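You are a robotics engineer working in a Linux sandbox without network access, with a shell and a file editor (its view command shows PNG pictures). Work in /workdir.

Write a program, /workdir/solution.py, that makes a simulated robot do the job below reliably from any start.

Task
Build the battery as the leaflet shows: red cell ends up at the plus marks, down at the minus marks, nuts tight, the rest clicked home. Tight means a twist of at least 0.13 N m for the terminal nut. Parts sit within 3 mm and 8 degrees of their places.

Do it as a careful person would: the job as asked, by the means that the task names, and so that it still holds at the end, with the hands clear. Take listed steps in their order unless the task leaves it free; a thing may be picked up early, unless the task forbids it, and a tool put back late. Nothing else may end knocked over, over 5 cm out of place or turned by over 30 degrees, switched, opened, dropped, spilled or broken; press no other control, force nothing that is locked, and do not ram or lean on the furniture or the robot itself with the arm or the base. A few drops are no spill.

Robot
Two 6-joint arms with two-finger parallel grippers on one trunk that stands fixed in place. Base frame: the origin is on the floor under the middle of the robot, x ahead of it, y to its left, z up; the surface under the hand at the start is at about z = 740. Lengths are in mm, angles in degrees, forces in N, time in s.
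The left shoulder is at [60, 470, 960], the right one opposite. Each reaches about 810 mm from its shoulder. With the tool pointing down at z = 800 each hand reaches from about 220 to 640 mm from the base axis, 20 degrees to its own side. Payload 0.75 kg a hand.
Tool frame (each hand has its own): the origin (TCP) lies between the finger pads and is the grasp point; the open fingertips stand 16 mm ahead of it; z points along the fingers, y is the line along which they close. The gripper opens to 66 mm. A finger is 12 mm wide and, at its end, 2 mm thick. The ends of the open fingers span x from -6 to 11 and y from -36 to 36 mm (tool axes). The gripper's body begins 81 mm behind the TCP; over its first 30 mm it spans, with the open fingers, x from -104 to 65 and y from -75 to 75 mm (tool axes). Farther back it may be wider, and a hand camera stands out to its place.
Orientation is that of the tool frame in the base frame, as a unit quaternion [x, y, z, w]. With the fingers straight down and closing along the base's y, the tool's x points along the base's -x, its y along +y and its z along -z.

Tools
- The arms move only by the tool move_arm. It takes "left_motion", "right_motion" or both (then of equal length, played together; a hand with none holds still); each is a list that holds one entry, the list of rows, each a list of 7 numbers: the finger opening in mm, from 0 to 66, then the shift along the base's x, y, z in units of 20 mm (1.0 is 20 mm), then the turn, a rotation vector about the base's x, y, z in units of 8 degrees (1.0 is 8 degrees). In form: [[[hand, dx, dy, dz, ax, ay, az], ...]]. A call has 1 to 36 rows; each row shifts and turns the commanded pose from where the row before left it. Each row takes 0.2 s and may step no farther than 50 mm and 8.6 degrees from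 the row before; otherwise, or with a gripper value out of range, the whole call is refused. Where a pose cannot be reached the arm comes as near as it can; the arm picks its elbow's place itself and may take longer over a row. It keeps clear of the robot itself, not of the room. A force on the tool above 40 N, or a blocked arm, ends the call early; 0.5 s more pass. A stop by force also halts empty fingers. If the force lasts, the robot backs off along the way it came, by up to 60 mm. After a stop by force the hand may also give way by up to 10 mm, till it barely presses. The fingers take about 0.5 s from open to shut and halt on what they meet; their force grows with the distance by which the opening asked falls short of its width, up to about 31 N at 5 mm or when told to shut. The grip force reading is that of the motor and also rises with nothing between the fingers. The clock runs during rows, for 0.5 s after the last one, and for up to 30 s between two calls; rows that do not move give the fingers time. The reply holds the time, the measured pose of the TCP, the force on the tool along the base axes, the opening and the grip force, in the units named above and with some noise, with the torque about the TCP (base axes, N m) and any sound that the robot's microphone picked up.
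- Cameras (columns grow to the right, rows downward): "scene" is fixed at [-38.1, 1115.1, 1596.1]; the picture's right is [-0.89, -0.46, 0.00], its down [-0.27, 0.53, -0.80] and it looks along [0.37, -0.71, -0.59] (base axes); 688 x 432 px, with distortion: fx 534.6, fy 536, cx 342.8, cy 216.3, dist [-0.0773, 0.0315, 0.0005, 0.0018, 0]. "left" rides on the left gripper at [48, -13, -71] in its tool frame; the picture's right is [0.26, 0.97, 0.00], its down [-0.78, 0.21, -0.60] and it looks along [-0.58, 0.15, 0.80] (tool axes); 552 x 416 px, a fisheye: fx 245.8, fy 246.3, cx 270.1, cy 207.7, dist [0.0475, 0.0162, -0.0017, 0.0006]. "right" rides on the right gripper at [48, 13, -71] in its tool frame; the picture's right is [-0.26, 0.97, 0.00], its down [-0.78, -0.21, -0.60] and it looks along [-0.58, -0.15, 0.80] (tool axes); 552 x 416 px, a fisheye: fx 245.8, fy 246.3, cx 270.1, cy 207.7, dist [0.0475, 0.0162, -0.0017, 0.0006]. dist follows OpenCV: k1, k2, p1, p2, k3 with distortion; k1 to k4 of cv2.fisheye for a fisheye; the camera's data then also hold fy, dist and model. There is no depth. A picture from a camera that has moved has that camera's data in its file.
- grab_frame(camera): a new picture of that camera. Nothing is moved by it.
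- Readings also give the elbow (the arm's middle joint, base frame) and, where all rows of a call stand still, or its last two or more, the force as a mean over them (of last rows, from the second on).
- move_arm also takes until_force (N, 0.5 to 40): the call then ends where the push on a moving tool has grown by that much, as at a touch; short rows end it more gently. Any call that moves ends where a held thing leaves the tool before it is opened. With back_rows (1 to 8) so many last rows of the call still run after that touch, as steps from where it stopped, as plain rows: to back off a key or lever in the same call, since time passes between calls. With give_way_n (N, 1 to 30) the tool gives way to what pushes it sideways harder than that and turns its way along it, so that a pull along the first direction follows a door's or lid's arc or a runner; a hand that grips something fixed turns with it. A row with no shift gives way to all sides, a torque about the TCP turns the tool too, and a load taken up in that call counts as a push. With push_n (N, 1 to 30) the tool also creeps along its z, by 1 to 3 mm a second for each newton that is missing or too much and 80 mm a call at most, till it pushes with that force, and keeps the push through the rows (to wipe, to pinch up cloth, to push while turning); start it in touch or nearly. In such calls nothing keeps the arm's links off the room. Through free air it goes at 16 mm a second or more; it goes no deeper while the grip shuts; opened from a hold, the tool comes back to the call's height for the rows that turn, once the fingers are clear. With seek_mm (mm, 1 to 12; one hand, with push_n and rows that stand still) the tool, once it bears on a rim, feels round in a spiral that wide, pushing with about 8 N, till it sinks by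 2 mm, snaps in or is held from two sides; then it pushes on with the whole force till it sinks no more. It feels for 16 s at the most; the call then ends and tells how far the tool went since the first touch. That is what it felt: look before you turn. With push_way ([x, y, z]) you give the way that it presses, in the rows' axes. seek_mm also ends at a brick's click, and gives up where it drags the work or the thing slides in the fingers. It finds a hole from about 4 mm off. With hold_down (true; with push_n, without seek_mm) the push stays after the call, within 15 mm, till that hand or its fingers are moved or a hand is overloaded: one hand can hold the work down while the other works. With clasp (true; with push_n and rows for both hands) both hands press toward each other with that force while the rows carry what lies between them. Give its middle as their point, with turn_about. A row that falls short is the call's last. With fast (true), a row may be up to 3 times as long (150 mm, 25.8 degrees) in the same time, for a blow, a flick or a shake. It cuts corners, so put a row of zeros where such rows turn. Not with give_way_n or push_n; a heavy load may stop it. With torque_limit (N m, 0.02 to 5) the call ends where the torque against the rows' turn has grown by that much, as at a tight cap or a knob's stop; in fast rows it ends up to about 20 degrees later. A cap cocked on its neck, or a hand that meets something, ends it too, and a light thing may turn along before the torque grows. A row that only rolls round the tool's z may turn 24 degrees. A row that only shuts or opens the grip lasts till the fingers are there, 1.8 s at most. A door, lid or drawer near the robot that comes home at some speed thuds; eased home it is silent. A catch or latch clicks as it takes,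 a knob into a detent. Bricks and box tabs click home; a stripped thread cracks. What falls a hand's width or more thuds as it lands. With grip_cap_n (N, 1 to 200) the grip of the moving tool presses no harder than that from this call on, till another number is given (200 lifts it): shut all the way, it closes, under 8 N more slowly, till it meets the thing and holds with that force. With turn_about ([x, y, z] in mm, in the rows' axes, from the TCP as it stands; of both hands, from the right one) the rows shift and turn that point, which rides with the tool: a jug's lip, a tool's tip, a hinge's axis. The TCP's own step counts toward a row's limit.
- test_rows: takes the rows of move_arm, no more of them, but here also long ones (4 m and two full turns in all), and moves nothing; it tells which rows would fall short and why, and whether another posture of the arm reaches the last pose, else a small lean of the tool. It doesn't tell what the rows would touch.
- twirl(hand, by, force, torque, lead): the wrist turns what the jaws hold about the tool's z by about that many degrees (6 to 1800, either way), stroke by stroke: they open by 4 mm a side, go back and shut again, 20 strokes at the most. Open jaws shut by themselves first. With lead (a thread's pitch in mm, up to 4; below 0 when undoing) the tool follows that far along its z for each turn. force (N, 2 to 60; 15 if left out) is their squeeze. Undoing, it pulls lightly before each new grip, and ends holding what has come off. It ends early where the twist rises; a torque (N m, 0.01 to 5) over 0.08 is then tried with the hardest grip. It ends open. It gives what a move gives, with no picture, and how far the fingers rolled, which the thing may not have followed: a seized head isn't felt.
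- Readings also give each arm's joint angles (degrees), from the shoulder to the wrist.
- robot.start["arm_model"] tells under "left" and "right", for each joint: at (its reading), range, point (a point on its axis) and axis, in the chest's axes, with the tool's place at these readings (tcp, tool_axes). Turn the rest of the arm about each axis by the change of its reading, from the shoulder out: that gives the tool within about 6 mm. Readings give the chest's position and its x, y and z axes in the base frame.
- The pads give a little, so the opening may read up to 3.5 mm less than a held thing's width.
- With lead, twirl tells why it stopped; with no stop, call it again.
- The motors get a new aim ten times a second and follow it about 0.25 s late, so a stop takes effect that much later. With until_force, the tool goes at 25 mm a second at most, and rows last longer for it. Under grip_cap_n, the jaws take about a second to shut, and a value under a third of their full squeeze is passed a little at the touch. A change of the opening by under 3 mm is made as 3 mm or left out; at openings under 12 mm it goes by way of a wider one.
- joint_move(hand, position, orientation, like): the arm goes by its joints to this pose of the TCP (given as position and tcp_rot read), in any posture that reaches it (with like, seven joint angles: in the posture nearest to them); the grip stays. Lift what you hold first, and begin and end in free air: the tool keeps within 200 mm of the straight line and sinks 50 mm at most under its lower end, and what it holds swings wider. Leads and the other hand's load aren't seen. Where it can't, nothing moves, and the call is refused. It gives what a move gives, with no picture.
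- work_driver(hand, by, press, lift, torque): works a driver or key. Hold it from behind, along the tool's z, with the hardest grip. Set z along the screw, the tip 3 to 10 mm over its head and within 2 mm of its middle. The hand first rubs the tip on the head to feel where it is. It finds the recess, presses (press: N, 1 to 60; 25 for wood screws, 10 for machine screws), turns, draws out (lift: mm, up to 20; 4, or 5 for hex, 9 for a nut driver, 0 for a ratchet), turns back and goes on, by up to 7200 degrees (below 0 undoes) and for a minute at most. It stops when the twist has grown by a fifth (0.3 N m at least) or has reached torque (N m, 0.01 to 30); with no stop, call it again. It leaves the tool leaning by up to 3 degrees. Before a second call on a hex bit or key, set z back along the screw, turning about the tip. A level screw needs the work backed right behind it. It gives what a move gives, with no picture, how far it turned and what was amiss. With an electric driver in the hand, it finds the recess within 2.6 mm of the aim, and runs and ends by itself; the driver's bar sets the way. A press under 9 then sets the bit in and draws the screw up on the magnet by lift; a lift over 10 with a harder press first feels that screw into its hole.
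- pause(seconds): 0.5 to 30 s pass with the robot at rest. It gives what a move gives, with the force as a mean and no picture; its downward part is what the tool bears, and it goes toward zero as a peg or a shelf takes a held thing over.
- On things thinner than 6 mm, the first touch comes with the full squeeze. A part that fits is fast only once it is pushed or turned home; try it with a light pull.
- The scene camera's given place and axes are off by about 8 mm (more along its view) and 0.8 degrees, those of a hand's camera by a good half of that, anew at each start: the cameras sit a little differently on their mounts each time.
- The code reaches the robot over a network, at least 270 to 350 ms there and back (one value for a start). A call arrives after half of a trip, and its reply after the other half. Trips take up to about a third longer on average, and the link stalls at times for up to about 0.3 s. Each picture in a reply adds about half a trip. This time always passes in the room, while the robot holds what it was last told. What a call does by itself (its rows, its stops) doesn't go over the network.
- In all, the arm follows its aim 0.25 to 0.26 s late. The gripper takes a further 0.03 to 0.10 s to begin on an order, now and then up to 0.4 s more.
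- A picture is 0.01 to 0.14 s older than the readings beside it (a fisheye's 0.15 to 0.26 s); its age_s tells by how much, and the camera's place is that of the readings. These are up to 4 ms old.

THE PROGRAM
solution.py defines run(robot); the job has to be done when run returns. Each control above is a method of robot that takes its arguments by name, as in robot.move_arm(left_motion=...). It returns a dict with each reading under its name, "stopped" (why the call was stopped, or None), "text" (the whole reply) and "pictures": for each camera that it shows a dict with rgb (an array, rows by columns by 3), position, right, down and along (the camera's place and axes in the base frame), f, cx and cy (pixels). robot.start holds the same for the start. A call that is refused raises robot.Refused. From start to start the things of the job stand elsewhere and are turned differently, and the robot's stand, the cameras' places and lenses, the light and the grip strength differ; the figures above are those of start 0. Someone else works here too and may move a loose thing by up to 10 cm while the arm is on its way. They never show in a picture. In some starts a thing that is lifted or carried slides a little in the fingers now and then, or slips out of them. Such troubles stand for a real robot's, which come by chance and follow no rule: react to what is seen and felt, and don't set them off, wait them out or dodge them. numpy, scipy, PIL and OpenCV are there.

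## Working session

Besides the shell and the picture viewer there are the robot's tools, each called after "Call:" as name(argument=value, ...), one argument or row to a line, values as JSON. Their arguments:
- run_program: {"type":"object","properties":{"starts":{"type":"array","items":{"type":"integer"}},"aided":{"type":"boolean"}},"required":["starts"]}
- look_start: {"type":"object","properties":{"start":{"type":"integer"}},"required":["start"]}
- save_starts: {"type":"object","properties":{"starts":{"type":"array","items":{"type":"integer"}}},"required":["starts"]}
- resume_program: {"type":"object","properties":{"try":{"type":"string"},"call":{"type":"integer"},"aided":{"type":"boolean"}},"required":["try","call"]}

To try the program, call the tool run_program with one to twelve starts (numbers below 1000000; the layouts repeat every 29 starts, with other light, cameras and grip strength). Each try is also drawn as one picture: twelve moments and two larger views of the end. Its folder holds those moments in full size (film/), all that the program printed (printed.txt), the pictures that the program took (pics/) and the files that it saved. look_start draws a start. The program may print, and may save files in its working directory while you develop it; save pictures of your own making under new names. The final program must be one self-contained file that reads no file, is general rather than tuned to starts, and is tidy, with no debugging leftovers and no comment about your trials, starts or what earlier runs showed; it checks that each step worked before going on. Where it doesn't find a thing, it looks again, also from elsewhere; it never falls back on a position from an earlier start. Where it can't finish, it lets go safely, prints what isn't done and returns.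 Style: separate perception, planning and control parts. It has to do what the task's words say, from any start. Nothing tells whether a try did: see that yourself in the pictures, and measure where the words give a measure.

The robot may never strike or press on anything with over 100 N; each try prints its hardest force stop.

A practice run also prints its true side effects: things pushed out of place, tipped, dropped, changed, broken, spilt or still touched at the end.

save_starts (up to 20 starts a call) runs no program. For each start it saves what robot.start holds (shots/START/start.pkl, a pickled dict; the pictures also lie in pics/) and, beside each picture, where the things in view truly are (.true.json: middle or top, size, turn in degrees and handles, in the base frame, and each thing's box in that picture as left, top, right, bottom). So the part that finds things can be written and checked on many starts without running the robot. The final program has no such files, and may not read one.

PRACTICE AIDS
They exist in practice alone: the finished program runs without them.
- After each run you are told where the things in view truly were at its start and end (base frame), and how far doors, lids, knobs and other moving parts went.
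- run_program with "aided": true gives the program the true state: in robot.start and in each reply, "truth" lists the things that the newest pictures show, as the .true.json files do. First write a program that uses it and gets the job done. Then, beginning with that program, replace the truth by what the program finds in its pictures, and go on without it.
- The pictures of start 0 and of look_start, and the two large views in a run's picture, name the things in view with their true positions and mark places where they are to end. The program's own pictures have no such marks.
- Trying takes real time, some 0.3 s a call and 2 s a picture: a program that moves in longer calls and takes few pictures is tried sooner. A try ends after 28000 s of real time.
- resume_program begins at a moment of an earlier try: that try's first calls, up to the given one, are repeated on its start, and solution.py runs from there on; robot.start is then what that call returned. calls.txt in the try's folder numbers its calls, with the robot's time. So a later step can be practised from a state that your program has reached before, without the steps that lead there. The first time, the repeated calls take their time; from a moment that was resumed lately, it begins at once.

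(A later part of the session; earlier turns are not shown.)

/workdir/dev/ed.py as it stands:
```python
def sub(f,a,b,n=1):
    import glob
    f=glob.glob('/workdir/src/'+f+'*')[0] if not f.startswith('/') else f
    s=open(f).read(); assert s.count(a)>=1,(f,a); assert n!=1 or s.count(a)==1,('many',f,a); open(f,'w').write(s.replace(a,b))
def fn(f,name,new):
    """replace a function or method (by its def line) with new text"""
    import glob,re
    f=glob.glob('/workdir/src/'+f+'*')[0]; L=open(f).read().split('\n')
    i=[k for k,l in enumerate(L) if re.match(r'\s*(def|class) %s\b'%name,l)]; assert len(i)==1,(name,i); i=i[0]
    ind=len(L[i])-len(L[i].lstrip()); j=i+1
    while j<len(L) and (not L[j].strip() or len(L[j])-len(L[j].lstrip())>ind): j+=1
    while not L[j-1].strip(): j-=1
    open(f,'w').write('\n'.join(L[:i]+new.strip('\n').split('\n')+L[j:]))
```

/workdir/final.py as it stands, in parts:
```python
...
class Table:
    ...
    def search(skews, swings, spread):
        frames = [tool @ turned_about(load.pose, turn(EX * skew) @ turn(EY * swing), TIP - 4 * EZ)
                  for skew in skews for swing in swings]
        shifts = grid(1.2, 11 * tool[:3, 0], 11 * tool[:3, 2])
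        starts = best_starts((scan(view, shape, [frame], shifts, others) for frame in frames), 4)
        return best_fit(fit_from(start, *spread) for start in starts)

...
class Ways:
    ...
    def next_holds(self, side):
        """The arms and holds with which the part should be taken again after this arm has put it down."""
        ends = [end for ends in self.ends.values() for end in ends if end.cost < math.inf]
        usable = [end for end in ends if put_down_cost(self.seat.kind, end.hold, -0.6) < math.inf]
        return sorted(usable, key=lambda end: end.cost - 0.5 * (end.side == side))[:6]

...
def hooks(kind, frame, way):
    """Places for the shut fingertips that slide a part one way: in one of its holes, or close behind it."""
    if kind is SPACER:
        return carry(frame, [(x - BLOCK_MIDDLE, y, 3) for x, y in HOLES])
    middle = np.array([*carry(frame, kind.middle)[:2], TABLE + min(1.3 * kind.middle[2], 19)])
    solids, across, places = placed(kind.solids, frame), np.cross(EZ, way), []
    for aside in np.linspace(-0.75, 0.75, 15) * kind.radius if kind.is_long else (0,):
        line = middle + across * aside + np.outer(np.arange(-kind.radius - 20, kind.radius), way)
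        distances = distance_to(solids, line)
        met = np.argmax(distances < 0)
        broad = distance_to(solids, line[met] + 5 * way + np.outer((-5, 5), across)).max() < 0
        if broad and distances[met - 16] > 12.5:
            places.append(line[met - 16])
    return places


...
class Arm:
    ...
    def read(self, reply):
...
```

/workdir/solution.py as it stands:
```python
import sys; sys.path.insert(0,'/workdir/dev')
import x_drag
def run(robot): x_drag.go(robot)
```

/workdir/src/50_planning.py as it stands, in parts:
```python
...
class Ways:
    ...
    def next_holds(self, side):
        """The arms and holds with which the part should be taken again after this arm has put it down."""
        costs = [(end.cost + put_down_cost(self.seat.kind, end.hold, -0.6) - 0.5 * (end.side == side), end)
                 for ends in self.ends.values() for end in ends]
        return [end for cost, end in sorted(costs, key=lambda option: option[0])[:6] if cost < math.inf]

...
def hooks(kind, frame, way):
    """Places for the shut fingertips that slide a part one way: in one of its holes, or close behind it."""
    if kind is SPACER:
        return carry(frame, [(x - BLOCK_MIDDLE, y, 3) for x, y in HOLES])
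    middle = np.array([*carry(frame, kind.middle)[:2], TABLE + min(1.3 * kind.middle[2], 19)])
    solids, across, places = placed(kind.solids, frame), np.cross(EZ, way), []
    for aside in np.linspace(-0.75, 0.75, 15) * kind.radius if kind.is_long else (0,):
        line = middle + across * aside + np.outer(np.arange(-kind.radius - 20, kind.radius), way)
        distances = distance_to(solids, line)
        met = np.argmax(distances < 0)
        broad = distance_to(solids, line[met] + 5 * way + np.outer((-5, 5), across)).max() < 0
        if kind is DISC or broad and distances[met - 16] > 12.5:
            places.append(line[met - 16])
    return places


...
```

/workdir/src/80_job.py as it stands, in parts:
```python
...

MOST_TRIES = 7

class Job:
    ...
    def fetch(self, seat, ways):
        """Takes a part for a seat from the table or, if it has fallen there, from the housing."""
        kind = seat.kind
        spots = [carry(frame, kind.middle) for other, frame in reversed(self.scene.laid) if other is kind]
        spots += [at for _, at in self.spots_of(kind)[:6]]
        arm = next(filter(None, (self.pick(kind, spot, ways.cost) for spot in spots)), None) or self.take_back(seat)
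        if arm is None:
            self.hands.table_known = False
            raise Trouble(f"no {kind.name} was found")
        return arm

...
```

```bash
cd /workdir; cat runs/050_start100/log.txt | grep -v "269.0"
```

```text
  #579 look disc s0 sup 1.00 58 [632.3 -2.0 749.7] err [1.3 5.0 3.7] tilt 1/0 
  #583 again disc s1 sup 1.00 58 [633.6 -2.0 747.6] err [2.6 5.0 1.6] tilt 0/0 
[(np.float64(3.1507859187912746), array([7.49])), (np.float64(3.490739288182673), array([2.12])), (np.float64(3.490739288182673), array([2.12])), (inf, array([inf]))]
  #586 hover disc s2 sup 0.89 42 [631.6 -3.5 746.1] err [0.6 3.5 0.1] tilt 1/0 
   truth copper contact disc [631.0, -7.0, 746.0] 107.0 0 [740.0, 751.0]
  #591 down False [-0.8 -1.6 1.6] [-8.5 7.2 3.5]
  #592 bear [-0.8 -0.8 -0.7] [-2.3 2.4 5.7]
   truth copper contact disc [631.0, -7.0, 746.0] 107.0 0 [740.0, 751.0]
  #594 drag [-16.3 12.4 -2.4] [8.4 -8.0 -0.7]
   truth copper contact disc [631.0, -7.0, 746.0] 107.0 0 [740.0, 751.0]
  #596 drag [-31.4 25.7 -3.2] [5.7 -7.6 -0.7]
   truth copper contact disc [631.0, -7.0, 746.0] 107.0 0 [740.0, 751.0]
  #598 drag [-48.8 38.5 -2.2] [4.2 -6.0 1.0]
   truth copper contact disc [631.0, -7.0, 746.0] 107.0 0 [740.0, 751.0]
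   truth copper contact disc [631.0, -7.0, 746.0] 107.0 0 [740.0, 751.0]
calls 602 t 1195.9 real 33
```

```bash
cd /workdir/dev; cat > /tmp/e.py <<'EOF'
from ed import *
sub('50_planning','if kind is DISC or broad and distances[met - 16] > 12.5:','if broad and distances[met - 16] > 12.5:')
EOF
PYTHONPATH=. python /tmp/e.py; cd ..; printf "import sys; sys.path.insert(0,'/workdir/dev')\nimport tr\ndef run(robot): tr.whole(robot,'048_start99',1093)\n" > solution.py
cat > dev/t_slips.py <<'EOF'
import glob,re,numpy as np
n=0
for d in sorted(glob.glob('/workdir/runs/0[3-9]*_start*')):
    try: L=open(d+'/log.txt').read().split('\n')
    except: continue
    if not any('checkpoint' in l and 'ready' in l for l in L): continue
    n+=1
    for i,l in enumerate(L):
        if l.startswith('!!') and 'slipped' in l:
            kind=re.search(r'the (\w+) slipped',l).group(1)
            nxt=[x for x in L[i:] if re.search(r'(again) '+kind,x)][:1]
            print(d[-12:],l[3:].split('|')[0].replace('Trouble','').replace('slipped out of the',''),'|',' '.join(x.split(':')[0] for x in l.split('|')[1].split()[-4:-2]),'|',re.sub(r'err \[.*?\]','',nxt[0][nxt[0].index('sup'):]) if nxt else '')
print(n)
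EOF
python dev/t_slips.py
```

```text
/034_start28 #246  the cell  right hand  | approach travel | sup 0.94 47 [563.7 140.5 776.9]  tilt 0/0 
s/036_start8 #449  the spacer  left hand  | approach travel | sup 0.88 150 [369.9 58.7 747.8]  tilt 0/0 yaw 0.7 
/039_start17 #114  the cell  left hand  | take rise | sup 0.80 40 [491.1 250.4 778.7]  tilt 1/0 
/039_start21 #665  the nut  left hand  | survey travel | sup 0.74 32 [245.3 267.8 752.3]  tilt 88/90 
/039_start23 #263  the cell  left hand  | take rise | sup 0.40 21 [513.7 237.8 779.3]  tilt 4/26 
/044_start64 #257  the cell  left hand  | take rise | sup 0.78 39 [500.1 199.6 779.2]  tilt 0/0 
/044_start64 #424  the cell  left hand  | take rise | sup 0.83 48 [506.0 256.9 784.2]  tilt 18/19 
/044_start67 #334  the cell  left hand  | take rise | sup 0.84 42 [497.4 248.4 778.2]  tilt 0/0 
/044_start67 #807  the nut  left hand  | take rise | sup 0.84 37 [396.3 -56.6 748.3]  tilt 1/0 
/044_start86 #180  the cell  left hand  | take rise | sup 0.82 40 [501.6 246.0 779.4]  tilt 1/0 
/044_start86 #986  the cover  right hand  | take rise | sup 1.00 111 [248.6 -163.3 755.3]  tilt 0/0 yaw -1.1 
048_start103 #442  the cell  left hand  | take rise | sup 0.92 46 [412.2 405.5 773.5]  tilt 1/0 
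048_start103 #862  the cover  right hand  | take rise | sup 0.97 105 [636.1 -225.7 750.4]  tilt 1/0 yaw -0.3 
048_start105 #206  the cell  left hand  | take rise | sup 0.76 39 [546.6 447.9 779.2]  tilt 1/0 
048_start105 #739  the disc  right hand  | approach travel | sup 1.00 58 [429.7 -45.5 744.7]  tilt 1/0 
/048_start91 #636  the disc  right hand  | take rise | sup 1.00 58 [609.2 -333.1 746.6]  tilt 1/0 
/048_start99 #71  the housing  left hand  | take rise | 
/048_start99 #782  the nut  right hand  | take rise | sup 0.95 40 [528.3 42.5 747.4]  tilt 92/90 
64
```

Call:
resume_program(
  try="048_start99",
  call=1093,
  aided=true,
)

```text
start 99: the program ran to its end; ended at 2346 s after 14 calls; force stops 0; side effects: cp board is still touched; picture: runs/051_start99/film.png
truly, at the start (base frame, mm): battery housing middle [350.0, 134.0, 786.0], turned 27.0 degrees; battery cell middle [444.0, 450.0, 779.0], turned -90.0 degrees; battery cell middle [444.0, 400.0, 779.0], turned -90.0 degrees; battery cell middle [456.0, 234.0, 775.0], turned -148.0 degrees; battery cell middle [380.0, 308.0, 775.0], turned 47.0 degrees; battery cell middle [558.0, 470.0, 775.0], turned 180.0 degrees; battery cell middle [496.0, 400.0, 779.0], turned -90.0 degrees; battery cell middle [609.0, 236.0, 775.0], turned 94.0 degrees; battery cell middle [522.0, 98.0, 775.0], turned 109.0 degrees; cell spacer middle [655.0, 461.0, 755.0], turned 42.0 degrees; copper contact disc middle [321.0, -66.0, 746.0], turned -78.0 degrees; copper contact disc middle [368.0, -204.0, 746.0], turned -157.0 degrees; terminal nut middle [472.0, 27.0, 747.0], turned 122.0 degrees; terminal nut middle [485.0, 9.0, 747.0], turned 35.0 degrees; battery cover middle [739.0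, -232.0, 755.0], turned -16.0 degrees; balance board middle [523.0, -190.0, 762.0], turned -100.0 degrees
truly, at the end (base frame, mm): battery housing middle [297.0, 36.0, 786.0], turned 58.0 degrees; battery cell middle [311.0, 33.0, 779.0], turned -50.0 degrees; battery cell middle [261.0, 1.0, 779.0], turned -166.0 degrees; battery cell middle [297.0, 12.0, 779.0], turned -172.0 degrees; battery cell middle [282.0, -13.0, 779.0], turned -49.0 degrees; battery cell middle [269.0, -34.0, 779.0], turned -114.0 degrees; battery cell middle [289.0, 47.0, 779.0], turned -36.0 degrees; battery cell middle [248.0, -21.0, 779.0], turned 93.0 degrees; battery cell middle [275.0, 26.0, 779.0], turned 134.0 degrees; cell spacer middle [279.0, 6.0, 810.0], turned -122.0 degrees; battery cover middle [279.0, 6.0, 827.0], turned 59.0 degrees; balance board middle [524.0, -192.0, 874.0], turned -100.0 degrees; blade fuse middle [317.0, 67.0, 789.0], turned 59.0 degrees; socket cap middle [543.0, 54.0, 748.0], turned -156.0 degrees; fittings holder middle [509.0, -119.0, 750.0], turned -100.0 degrees; cell holder middle [469.0, 375.0, 749.0], turned -89.0 degrees
```

```bash
cd /workdir; cat runs/051_start99/log.txt | cut -c1-170
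```

```text
  #1097 look board s0 sup 0.96 77 [525.8 -189.9 762.8] err [2.8 0.1 0.8] tilt 1/0 yaw 0.5 
  #1099 again board s1 sup 0.90 73 [525.7 -189.4 763.1] err [2.7 0.6 1.1] tilt 1/0 yaw 0.1 
  #1099 pick 13.2 right 46 [0.1 0.7 -0.7]
  #1102 hover board s2 sup 0.99 83 [526.3 -189.4 764.5] err [3.3 0.6 2.5] tilt 1/0 yaw -0.1 
  #1105 grip 30.8 32 [-0.3 1.2 -0.2 -0.2 -0.0 -0.2]
** #1106 moved balance board [ 523. -192.  874.] -100.0 0
  #1107 held board s3 sup 0.99 96 [526.6 -191.4 875.9] err [2.6 0.6 1.9] tilt 0/0 yaw 0.1 [-0.1 -0.2 0.6 -0.4 -0.2 -0.1]
  #1107 ways inf inf 10.0
Traceback (most recent call last):
  File "/workdir/dev/tr.py", line 75, in whole
    job.build_in(seat); checkpoint(seat.name)
    ~~~~~~~~~~~~^^^^^^
  File "/workdir/src/80_job.py", line 25, in build_in
    self.insist(self.complete, seat)
    ~~~~~~~~~~~^^^^^^^^^^^^^^^^^^^^^
  File "/workdir/src/80_job.py", line 41, in insist
    return step(*arguments)
  File "/workdir/src/80_job.py", line 229, in complete
    arm = self.fit(seat)
  File "/workdir/src/80_job.py", line 243, in fit
    fitting = Fitting(self.hands, seat, self.bring(seat))
                                        ~~~~~~~~~~^^^^^^
  File "/workdir/src/80_job.py", line 220, in bring
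    self.set_aside(arm, ways.next_holds(arm.side))
                        ~~~~~~~~~~~~~~~^^^^^^^^^^
  File "/workdir/src/50_planning.py", line 176, in next_holds
    costs = [(end.cost + put_down_cost(self.seat.kind, end.hold, -0.6) - 0.5 * (end.side == side), end)
                         ~~~~~~~~~~~~~^^^^^^^^^^^^^^^^^^^^^^^^^^^^^^^^
  File "/workdir/src/50_planning.py", line 206, in put_down_cost
    return min(costs, default=math.inf)
  File "/workdir/src/50_planning.py", line 205, in <genexpr>
    costs = (cost for rest, cost in kind.rests for twin in kind.twins if fits_over_table(rest @ twin @ hold.tool, steep))
                                                                                                       ^^^^^^^^^
AttributeError: 'NoneType' object has no attribute 'tool'
RESULT crash
calls 1107 t 2345.6 real 19
```

```bash
cd /workdir/dev; cat > /tmp/e.py <<'EOF'
from ed import *
sub('50_planning','for ends in self.ends.values() for end in ends]\n        return [end for cost','for ends in self.ends.values() for end in ends if end.cost < math.inf]\n        return [end for cost')
EOF
PYTHONPATH=. python /tmp/e.py
```

```text
(no output)
```

Call:
resume_program(
  try="048_start99",
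  call=1093,
  aided=true,
)

```text
start 99: the program ran to its end; ended at 2528 s after 101 calls; force stops 0; side effects: none; picture: runs/052_start99/film.png
truly, at the start (base frame, mm): battery housing middle [350.0, 134.0, 786.0], turned 27.0 degrees; battery cell middle [444.0, 450.0, 779.0], turned -90.0 degrees; battery cell middle [444.0, 400.0, 779.0], turned -90.0 degrees; battery cell middle [456.0, 234.0, 775.0], turned -148.0 degrees; battery cell middle [380.0, 308.0, 775.0], turned 47.0 degrees; battery cell middle [558.0, 470.0, 775.0], turned 180.0 degrees; battery cell middle [496.0, 400.0, 779.0], turned -90.0 degrees; battery cell middle [609.0, 236.0, 775.0], turned 94.0 degrees; battery cell middle [522.0, 98.0, 775.0], turned 109.0 degrees; cell spacer middle [655.0, 461.0, 755.0], turned 42.0 degrees; copper contact disc middle [321.0, -66.0, 746.0], turned -78.0 degrees; copper contact disc middle [368.0, -204.0, 746.0], turned -157.0 degrees; terminal nut middle [472.0, 27.0, 747.0], turned 122.0 degrees; terminal nut middle [485.0, 9.0, 747.0], turned 35.0 degrees; battery cover middle [739.0, -232.0, 755.0], turned -16.0 degrees; balance board middle [523.0, -190.0, 762.0], turned -100.0 degrees
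truly, at the end (base frame, mm): battery housing middle [298.0, 36.0, 786.0], turned 58.0 degrees; battery cell middle [311.0, 32.0, 779.0], turned -50.0 degrees; battery cell middle [261.0, 1.0, 779.0], turned -166.0 degrees; battery cell middle [290.0, 47.0, 779.0], turned -36.0 degrees; battery cell middle [248.0, -21.0, 779.0], turned 93.0 degrees; battery cell middle [276.0, 26.0, 779.0], turned 134.0 degrees; cell spacer middle [279.0, 6.0, 810.0], turned -122.0 degrees; battery cover middle [279.0, 6.0, 827.0], turned 58.0 degrees; balance board middle [328.0, 85.0, 787.0], turned 58.0 degrees; blade fuse middle [318.0, 67.0, 789.0], turned 58.0 degrees; socket cap middle [340.0, 103.0, 792.0], turned 58.0 degrees; cell holder middle [469.0, 375.0, 749.0], turned -89.0 degrees; spacer rest middle [619.0, 377.0, 746.0], turned -80.0 degrees; fittings holder middle [508.0, -119.0, 750.0], turned -100.0 degrees
```

```bash
cd /workdir; cat runs/052_start99/log.txt | cut -c1-170; cat src/75_fitting.py
```

```text
  #1097 look board s0 sup 0.97 78 [525.6 -189.8 763.0] err [2.6 0.2 1.0] tilt 2/0 yaw 0.0 
  #1099 again board s1 sup 0.89 71 [526.0 -188.7 763.0] err [3.0 1.3 1.0] tilt 2/0 yaw -0.2 
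  #1099 pick 13.2 right 46 [0.1 0.7 -0.7]
  #1102 hover board s2 sup 0.99 83 [526.7 -189.2 764.8] err [3.7 0.8 2.8] tilt 2/0 yaw -0.0 
  #1107 grip 31.2 32 [2.8 1.9 -0.5 -0.2 0.4 -0.1]
** #1108 moved balance board [ 524. -190.  877.] -100.0 3
  #1109 held board s3 sup 0.97 93 [527.2 -190.2 878.8] err [3.2 -0.2 1.8] tilt 1/3 yaw -0.3 [-0.7 0.5 0.6 0.9 0.5 -0.3]
  #1109 ways inf inf 10.0
  #1109 aside 19.8 [-0.7 -0.0 0.7 478.8 -0.0 1.0 0.0 29.8 -0.7 -0.0 -0.7 757.6 0.0 0.0 0.0 1.0]
** #1110 moved balance board [498.  33. 770.] -77.0 90
  #1111 held board s4 sup 0.98 95 [500.8 32.9 771.3] err [2.8 0.9 2.3] tilt 90/90 yaw -14.9 [0.0 0.4 -0.1 0.5 -0.1 0.2]
  #1113 down [1.0 1.7 2.0] [-6.4 -9.5 6.5]
  #1119 look board s5 sup 0.86 121 [501.4 31.0 747.4] err [3.4 -1.0 3.4] tilt 90/90 yaw 85.8 
  #1121 again board s6 sup 0.85 117 [502.2 31.4 745.8] err [4.2 -0.6 1.8] tilt 90/90 yaw -87.5 
  #1121 pick 8.1 left 46 [0.7 -0.0 -0.7]
  #1123 hover board s7 sup 0.99 86 [501.4 31.9 745.2] err [3.4 -0.1 1.2] tilt 90/90 yaw 85.5 
  #1127 grip 30.8 32 [-1.3 -2.0 -2.0 0.3 0.1 -0.1]
** #1128 moved balance board [497.  29. 858.] 49.0 90
  #1129 held board s8 sup 0.99 99 [498.8 29.2 859.3] err [1.8 0.2 1.3] tilt 90/90 yaw 0.7 [-0.9 -0.0 0.5 -0.1 0.1 0.3]
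  #1131 held board s9 sup 0.98 98 [329.0 24.8 878.9] err [2.0 -1.2 1.9] tilt 1/0 yaw 0.8 [-0.2 0.0 0.4 -0.0 0.1 0.4]
  #1131 housing left 0.76 205 [-1.0 -0.5 1.7 -0.4 -0.1 -0.3] H [299.2 35.0 58.6] off [0.9 -0.8 0.7 -2.3 -0.7 -0.8]
  #1133 held board s10 sup 0.98 98 [329.7 85.4 816.6] err [2.7 -0.6 1.6] tilt 1/0 yaw 0.5 [-0.2 0.1 0.1 0.1 0.2 0.2]
  #1133 aim housing s10 sup 0.79 126 [299.6 35.6 787.2] err [2.6 -0.4 1.2] tilt 1/0 yaw 0.7 [1.4 -0.1 -0.4 -0.2 -0.3 0.2]
  #1133 place [0.1 -0.0 28.0]
  #1134 lower 21.0 [0.3 0.2 19.6] F [0.2 0.3 2.1]
  #1135 lower 12.6 [0.1 -0.2 11.5] F [-0.3 0.2 2.5]
  #1136 lower 4.5 [0.1 -0.3 3.8] F [-0.7 -0.4 2.5]
  #1137 lower -1.5 [-0.4 -0.8 1.1] F [-5.8 4.8 7.0]
  #1138 push 9 [-0.4 -1.0 0.9] [-4.0 5.2 14.5]
   #1139 move_arm 2418.1 ['heard: snap']
  #1139 push 15 [-0.2 -1.1 -0.4] [-5.5 5.3 20.6]
  #1143 housing left 0.89 190 [0.3 -1.7 0.9 -1.0 -0.2 0.1] H [299.5 34.9 58.4] off [0.9 -0.8 0.7 -2.3 -0.7 -0.8]
  #1143 seated board s11 sup 0.79 66 [330.4 84.6 788.3] err [2.4 -0.4 1.3] tilt 1/0 yaw 0.6 [-0.0 -0.0 0.2 0.4 0.0 -0.1]
== checkpoint 1143 board t=2424 real 70
  #1146 look cap s12 sup 1.00 57 [547.3 53.8 745.2] err [4.3 -0.2 -2.8] tilt 1/0 yaw 0.3 
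  #1148 again cap s13 sup 0.81 47 [546.8 53.0 747.6] err [3.8 -1.0 -0.4] tilt 1/0 yaw 0.4 
  #1148 pick 12.3 left 29 [0.2 -0.5 -0.9]
  #1150 hover cap s14 sup 1.00 57 [546.8 53.9 749.6] err [3.8 -0.1 1.6] tilt 1/0 yaw 0.1 
  #1153 grip 14.1 15 [1.3 -0.2 -0.1 0.2 0.2 -0.2]
** #1154 moved socket cap [543.  54. 864.] -157.0 4
  #1155 held cap s15 sup 1.00 31 [545.2 53.2 865.5] err [2.2 -0.8 1.5] tilt 1/4 yaw 1.0 [-0.1 -0.8 1.6 -0.0 0.6 -0.2]
  #1155 ways inf inf 10.0
  #1155 aside 2.0 [0.6 0.8 -0.3 393.6 0.7 -0.6 -0.4 214.5 -0.5 0.0 -0.9 762.0 0.0 0.0 0.0 1.0]
** #1156 moved socket cap [393. 211. 768.] 139.0 1
  #1157 held cap s16 sup 1.00 30 [393.9 210.8 768.6] err [1.9 -1.2 0.6] tilt 0/1 yaw 1.3 [-0.0 0.2 0.0 -0.2 0.3 -0.1]
  #1158 down [1.4 0.9 0.6] [-0.3 2.8 6.7]
  #1163 look cap s17 sup 1.00 57 [391.6 211.6 746.9] err [1.6 0.6 -1.1] tilt 1/0 yaw 0.8 
  #1165 again cap s18 sup 1.00 57 [392.3 211.7 747.6] err [2.3 0.7 -0.4] tilt 0/0 yaw 0.4 
  #1165 pick 0.3 left 40 [0.0 -0.0 -1.0]
  #1167 hover cap s19 sup 1.00 56 [391.8 211.6 748.9] err [1.8 0.6 0.9] tilt 1/0 yaw 0.6 
  #1170 grip 25.1 26 [1.1 -0.8 2.9 -0.1 0.4 -0.0]
** #1171 moved socket cap [389. 212. 861.] 139.0 2
  #1172 held cap s20 sup 0.96 47 [390.3 212.0 860.6] err [1.3 0.0 -0.4] tilt 1/2 yaw -0.2 [-1.5 -0.1 1.2 -0.6 0.9 -0.6]
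  #1175 held cap s21 sup 1.00 43 [341.7 42.3 870.2] err [1.7 -0.7 0.2] tilt 1/2 yaw -0.8 [0.1 0.0 0.2 -0.3 0.1 -0.2]
  #1175 housing left 0.91 243 [0.7 -1.5 1.0 -0.9 -0.3 0.1] H [300.1 34.8 58.4] off [0.9 -0.7 0.6 -2.3 -0.7 -0.8]
  #1177 held cap s22 sup 0.98 42 [343.0 102.0 815.0] err [2.0 0.0 1.0] tilt 1/2 yaw -0.2 [0.1 0.0 0.3 -0.0 -0.6 0.3]
  #1177 aim housing s22 sup 0.83 168 [300.3 35.3 787.8] err [2.3 -0.7 1.8] tilt 1/0 yaw 0.2 [0.2 0.5 0.9 0.0 0.2 -0.4]
  #1177 place [-0.2 -1.6 21.0]
  #1181 held cap s23 sup 0.98 42 [342.3 103.7 809.3] err [2.3 -0.3 0.3] tilt 1/2 yaw -0.6 [0.1 0.0 0.1 -0.1 -0.4 0.0]
  #1181 aim housing s23 sup 0.76 162 [300.0 35.4 787.6] err [2.0 -0.6 1.6] tilt 1/0 yaw 0.2 [-0.2 0.3 -0.3 0.1 0.0 0.0]
  #1181 place [0.9 -0.2 15.6]
  #1185 held cap s24 sup 0.98 42 [341.9 103.8 809.2] err [1.9 -0.2 1.2] tilt 1/1 yaw 0.3 [0.0 0.0 0.1 -0.2 0.1 0.1]
  #1185 aim housing s24 sup 0.73 160 [300.4 35.2 787.3] err [2.4 -0.8 1.3] tilt 1/0 yaw 0.3 [0.1 -0.4 -0.3 0.1 0.0 0.2]
  #1185 place [0.6 0.4 15.8]
  #1186 lower 8.8 [-0.1 -0.5 9.7] F [-1.1 4.1 1.3]
  #1187 lower 2.7 [-0.7 -0.1 3.0] F [1.0 -0.8 2.2]
  #1188 lower -1.5 [-0.8 -0.0 0.9] F [0.4 -1.6 5.6]
   #1189 move_arm 2515.8 ['heard: snap']
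  #1189 push 9 [-0.6 0.5 -0.6] [0.7 -1.7 9.8]
  #1193 housing left 0.88 235 [-0.0 -0.3 0.3 -0.6 0.1 -0.1] H [299.9 34.9 58.1] off [0.9 -0.7 0.6 -2.3 -0.7 -0.8]
  #1193 seated cap s25 sup 1.00 56 [341.8 102.7 792.6] err [1.8 -0.3 0.6] tilt 1/0 yaw 0.5 [0.1 -0.0 0.4 0.0 -0.1 0.3]
== checkpoint 1193 cap t=2522 real 139
RESULT 17 clicks 2 cpu 10
calls 1194 t 2527.5 real 141
# ======================================================================================
# CONTROL 3: fitting a held part into its seat
# ======================================================================================

SEARCH = np.array([(0, 0), (0, 0), (1.2, 0), (-1.2, 0), (0, 1.2), (0, -1.2), (0, 0)])
PUSHES, PRESSES = (9, 15, 20, 25, 30), (15, 20, 25, 30, 35)


class Fitting:
    """Brings the load of one arm into a seat.

    The fuse's glossy sides mirror the deck, so close to it the fuse is measured only after it has missed its slot.
    """

    def __init__(self, hands, seat, stance):
        self.hands, self.scene, self.seat, self.stance = hands, hands.scene, seat, stance
        self.arm, self.housing = hands.arms[stance.side], hands.scene.housing
        self.goal = inverse(self.housing) @ shifted(stance.tool @ self.arm.load.pose, -seat.release * EZ)
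        low = seat.kind.corners[np.argmin(seat.kind.corners @ self.goal[2, :3])]
        self.foot = np.array([0, 0, low[2]])
        self.unseen, self.load_trusted = 0, seat.kind is FUSE
        self.top = STUD_TOP + 2 if seat.kind is CELL else seat.travel + 10

    def tool_at(self, height, aside=(0, 0)):
        """The tool's pose with the part so high above its seat."""
        return self.housing @ pose([*aside, height]) @ self.goal @ inverse(self.arm.load.pose)

    def foot_in_hand(self):
        return carry(self.arm.load.pose, self.foot)

    def place(self):
        """Where the part's foot is now, from its seat, along the housing's axes."""
        foot = carry(inverse(self.housing) @ self.arm.tool @ self.arm.load.pose, self.foot)
        return foot - carry(self.goal, self.foot)

    def best_sight(self):
        """A pose near the seat, at the safe height, from which the load hides little of the housing."""
        arm, options = self.arm, []
        above = raised(arm.side, self.tool_at(self.seat.travel + 20), arm.outline)
        view = copy.copy(self.scene.table.glances[-1].view)
        for shift in grid(60, 60 * EX, 60 * EY):
            tool = within_reach(arm.side, shifted(above, shift))
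            view.eye = tool @ arm.mount
            view.blinds = placed(finger_solids(arm.width) + placed(arm.load.kind.solids, arm.load.pose), tool)
            count = len(visible_edges(view, self.scene.assembly_shape, self.housing))
            cost = 0.5 * norm(shift) - min(count, 200) + 1.5 * max(TRUNK_FRONT + 90 - tool[0, 3], 0)
            options.append(Stance(cost, arm.side, None, tool, None))
        return cheapest(options).tool

    def approach(self):
        self.hands.travel(self.arm, self.best_sight())
        view = self.hands.look(self.arm)
        self.hands.feel_load(self.arm, view)
        housing = self.hands.see_housing(self.arm, view)
        if housing is None or norm(gap(housing, self.housing)[0]) > 12:
            raise Trouble("the housing is no longer where it was")
        self.housing = housing
        self.hands.travel(self.arm, self.tool_at(self.top))

    def measure(self):
        """Finds the part and the housing in one picture."""
        view = self.arm.look()
        seen = self.load_trusted or self.hands.feel_load(self.arm, view, placed(HOUSING.solids[:1], self.housing))
        fit = self.scene.follow_housing(view, self.housing, self.arm.load_solids())
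        trace_fit("aim", HOUSING, fit, view, None, offset_of(fit.pose, self.housing))
        if fit.good(0.45, 25):
            self.housing = fit.pose
        elif fit.expected > 60:
            raise Trouble("the housing is no longer where it was")
        trace("place", self.place())
        swing = angle_between(self.tool_at(0)[:3, 2], self.stance.tool[:3, 2])
        self.unseen = 0 if seen else self.unseen + 1
        if swing > min(12, self.seat.most_lean + 2) or self.unseen > 2:
            raise Trouble(f"the {self.seat.name} has swung in the fingers")

    def aim(self, height, within, aside=(0, 0)):
        """Lines the part up at a height above its seat."""
        arm = self.arm
        for _ in range(3):
            self.measure()
            target = self.tool_at(height, aside)
            if norm(self.place()[:2] - aside) < within and norm(gap(target, arm.tool)[1]) < 0.5 + within:
                break
            arm.settle(target, within, self.foot_in_hand())
            self.hands.check_load(arm)

    def lower(self, depth, aside=(0, 0), patience=3):
        """Lowers the part stage by stage until it is at a height or stalls; returns its height then.

        It is only pressed if it stalls where it should go on.
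        """
        arm, stalls = self.arm, 0
        while stalls < patience and self.place()[2] > depth + 1.5:
            height = self.place()[2]
            goal = max(height - (3 if stalls else 7 if patience > 1 else 12), depth - 1.5)
            arm.follow(arm.line_to(self.tool_at(goal, aside), 5), False, 0, -3.5 * stalls * EZ, self.foot_in_hand())
            self.hands.check_load(arm)
            trace("lower", goal, self.place(), "F", arm.force)
            stalls = stalls + 1 if self.place()[2] > height - min(0.4 * (height - goal), 4) else 0
            on_rim = stalls and self.place()[2] > self.seat.travel - 3
            if on_rim and (norm(self.place()[:2]) > 2 or stalls > 1 and self.seat.kind is BOARD):
                break
        self.scene.calibration.loosen(1.5)
        return self.place()[2]

    def back_up(self, height):
        self.hands.move(self.arm, self.arm.line_to(self.tool_at(height + 4 * self.arm.adrift), 5))
        if self.arm.adrift:
            self.arm.sync()

    def seek(self):
        """Lets the robot feel round for the mouth, with the part bearing lightly on its rim."""
        self.arm.send([], 2, push_n=4, seek_mm=3, push_way=[0, 0, -1])
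        self.arm.lose_aim()
        trace("sought", self.place(), self.hands.rig.reply["stopped"])
        self.hands.check_load(self.arm)

    def is_caught(self):
        """Whether the part is heard or seen to be in its seat's mouth."""
        if self.hands.rig.clicked:
            return True
        self.measure()
        aside, height = norm(self.place()[:2]), self.place()[2]
        return height + 0.8 * aside * (self.seat.kind is NUT) < self.seat.caught

    def insert(self):
        """Gets the part into its seat's mouth and down as far as it goes freely, feeling round if it catches."""
        seat = self.seat
        for aside in SEARCH:
            if self.place()[2] > seat.travel + 20:
                self.aim(self.top, 2.0)
                if self.lower(seat.travel + 7, patience=1) > seat.travel + 12:
                    self.back_up(self.top)
                    continue
            self.aim(seat.travel + 4, 0.8, aside)
            if self.lower(seat.release, aside) < min(seat.caught, seat.release + 3):
                return
            if (seat.kind is not COVER or self.hands.rig.clicked) and self.is_caught():
                return
            if seat.kind in (BOARD, FUSE, COVER) and norm(self.place()[:2]) < 3.5:
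                self.seek()
                if self.is_caught():
                    return
            self.back_up(seat.travel + 6)
            self.load_trusted = False
        raise Trouble(f"the {seat.name} does not go into its seat")

    def push(self):
        """Pushes the part in ever harder, until it clicks or slides in the fingers."""
        start = self.place()[:2]
        for force in PUSHES:
            if self.hands.rig.clicked or self.place()[2] < -3.5 or norm(self.place()[:2] - start) > 3:
                break
            done = self.arm.bear(force, self.foot_in_hand(), 3)
            trace("push", force, self.place(), self.arm.force)
            if not done:
                break

    def let_go(self):
        self.arm.bear(0, self.foot_in_hand(), 2)
        self.hands.let_go(self.arm, self.arm.load.width + 8)
```

```bash
cd /workdir/dev; cat > /tmp/e.py <<'EOF'
from ed import *
sub('80_job','MOST_TRIES = 7','MOST_TRIES = 10')
sub('80_job','f"no {kind.name} was found"','f"no {kind.name} was found within reach"')
EOF
PYTHONPATH=. python /tmp/e.py; cd ..; cp -r src src_053; printf "import sys; sys.path.insert(0,'/workdir/dev')\nimport tr\ndef run(robot): tr.whole(robot)\n" > solution.py; df -h /workdir | tail -1
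```

```text
/dev/vda        252G  9.6G   72G  12% /
```

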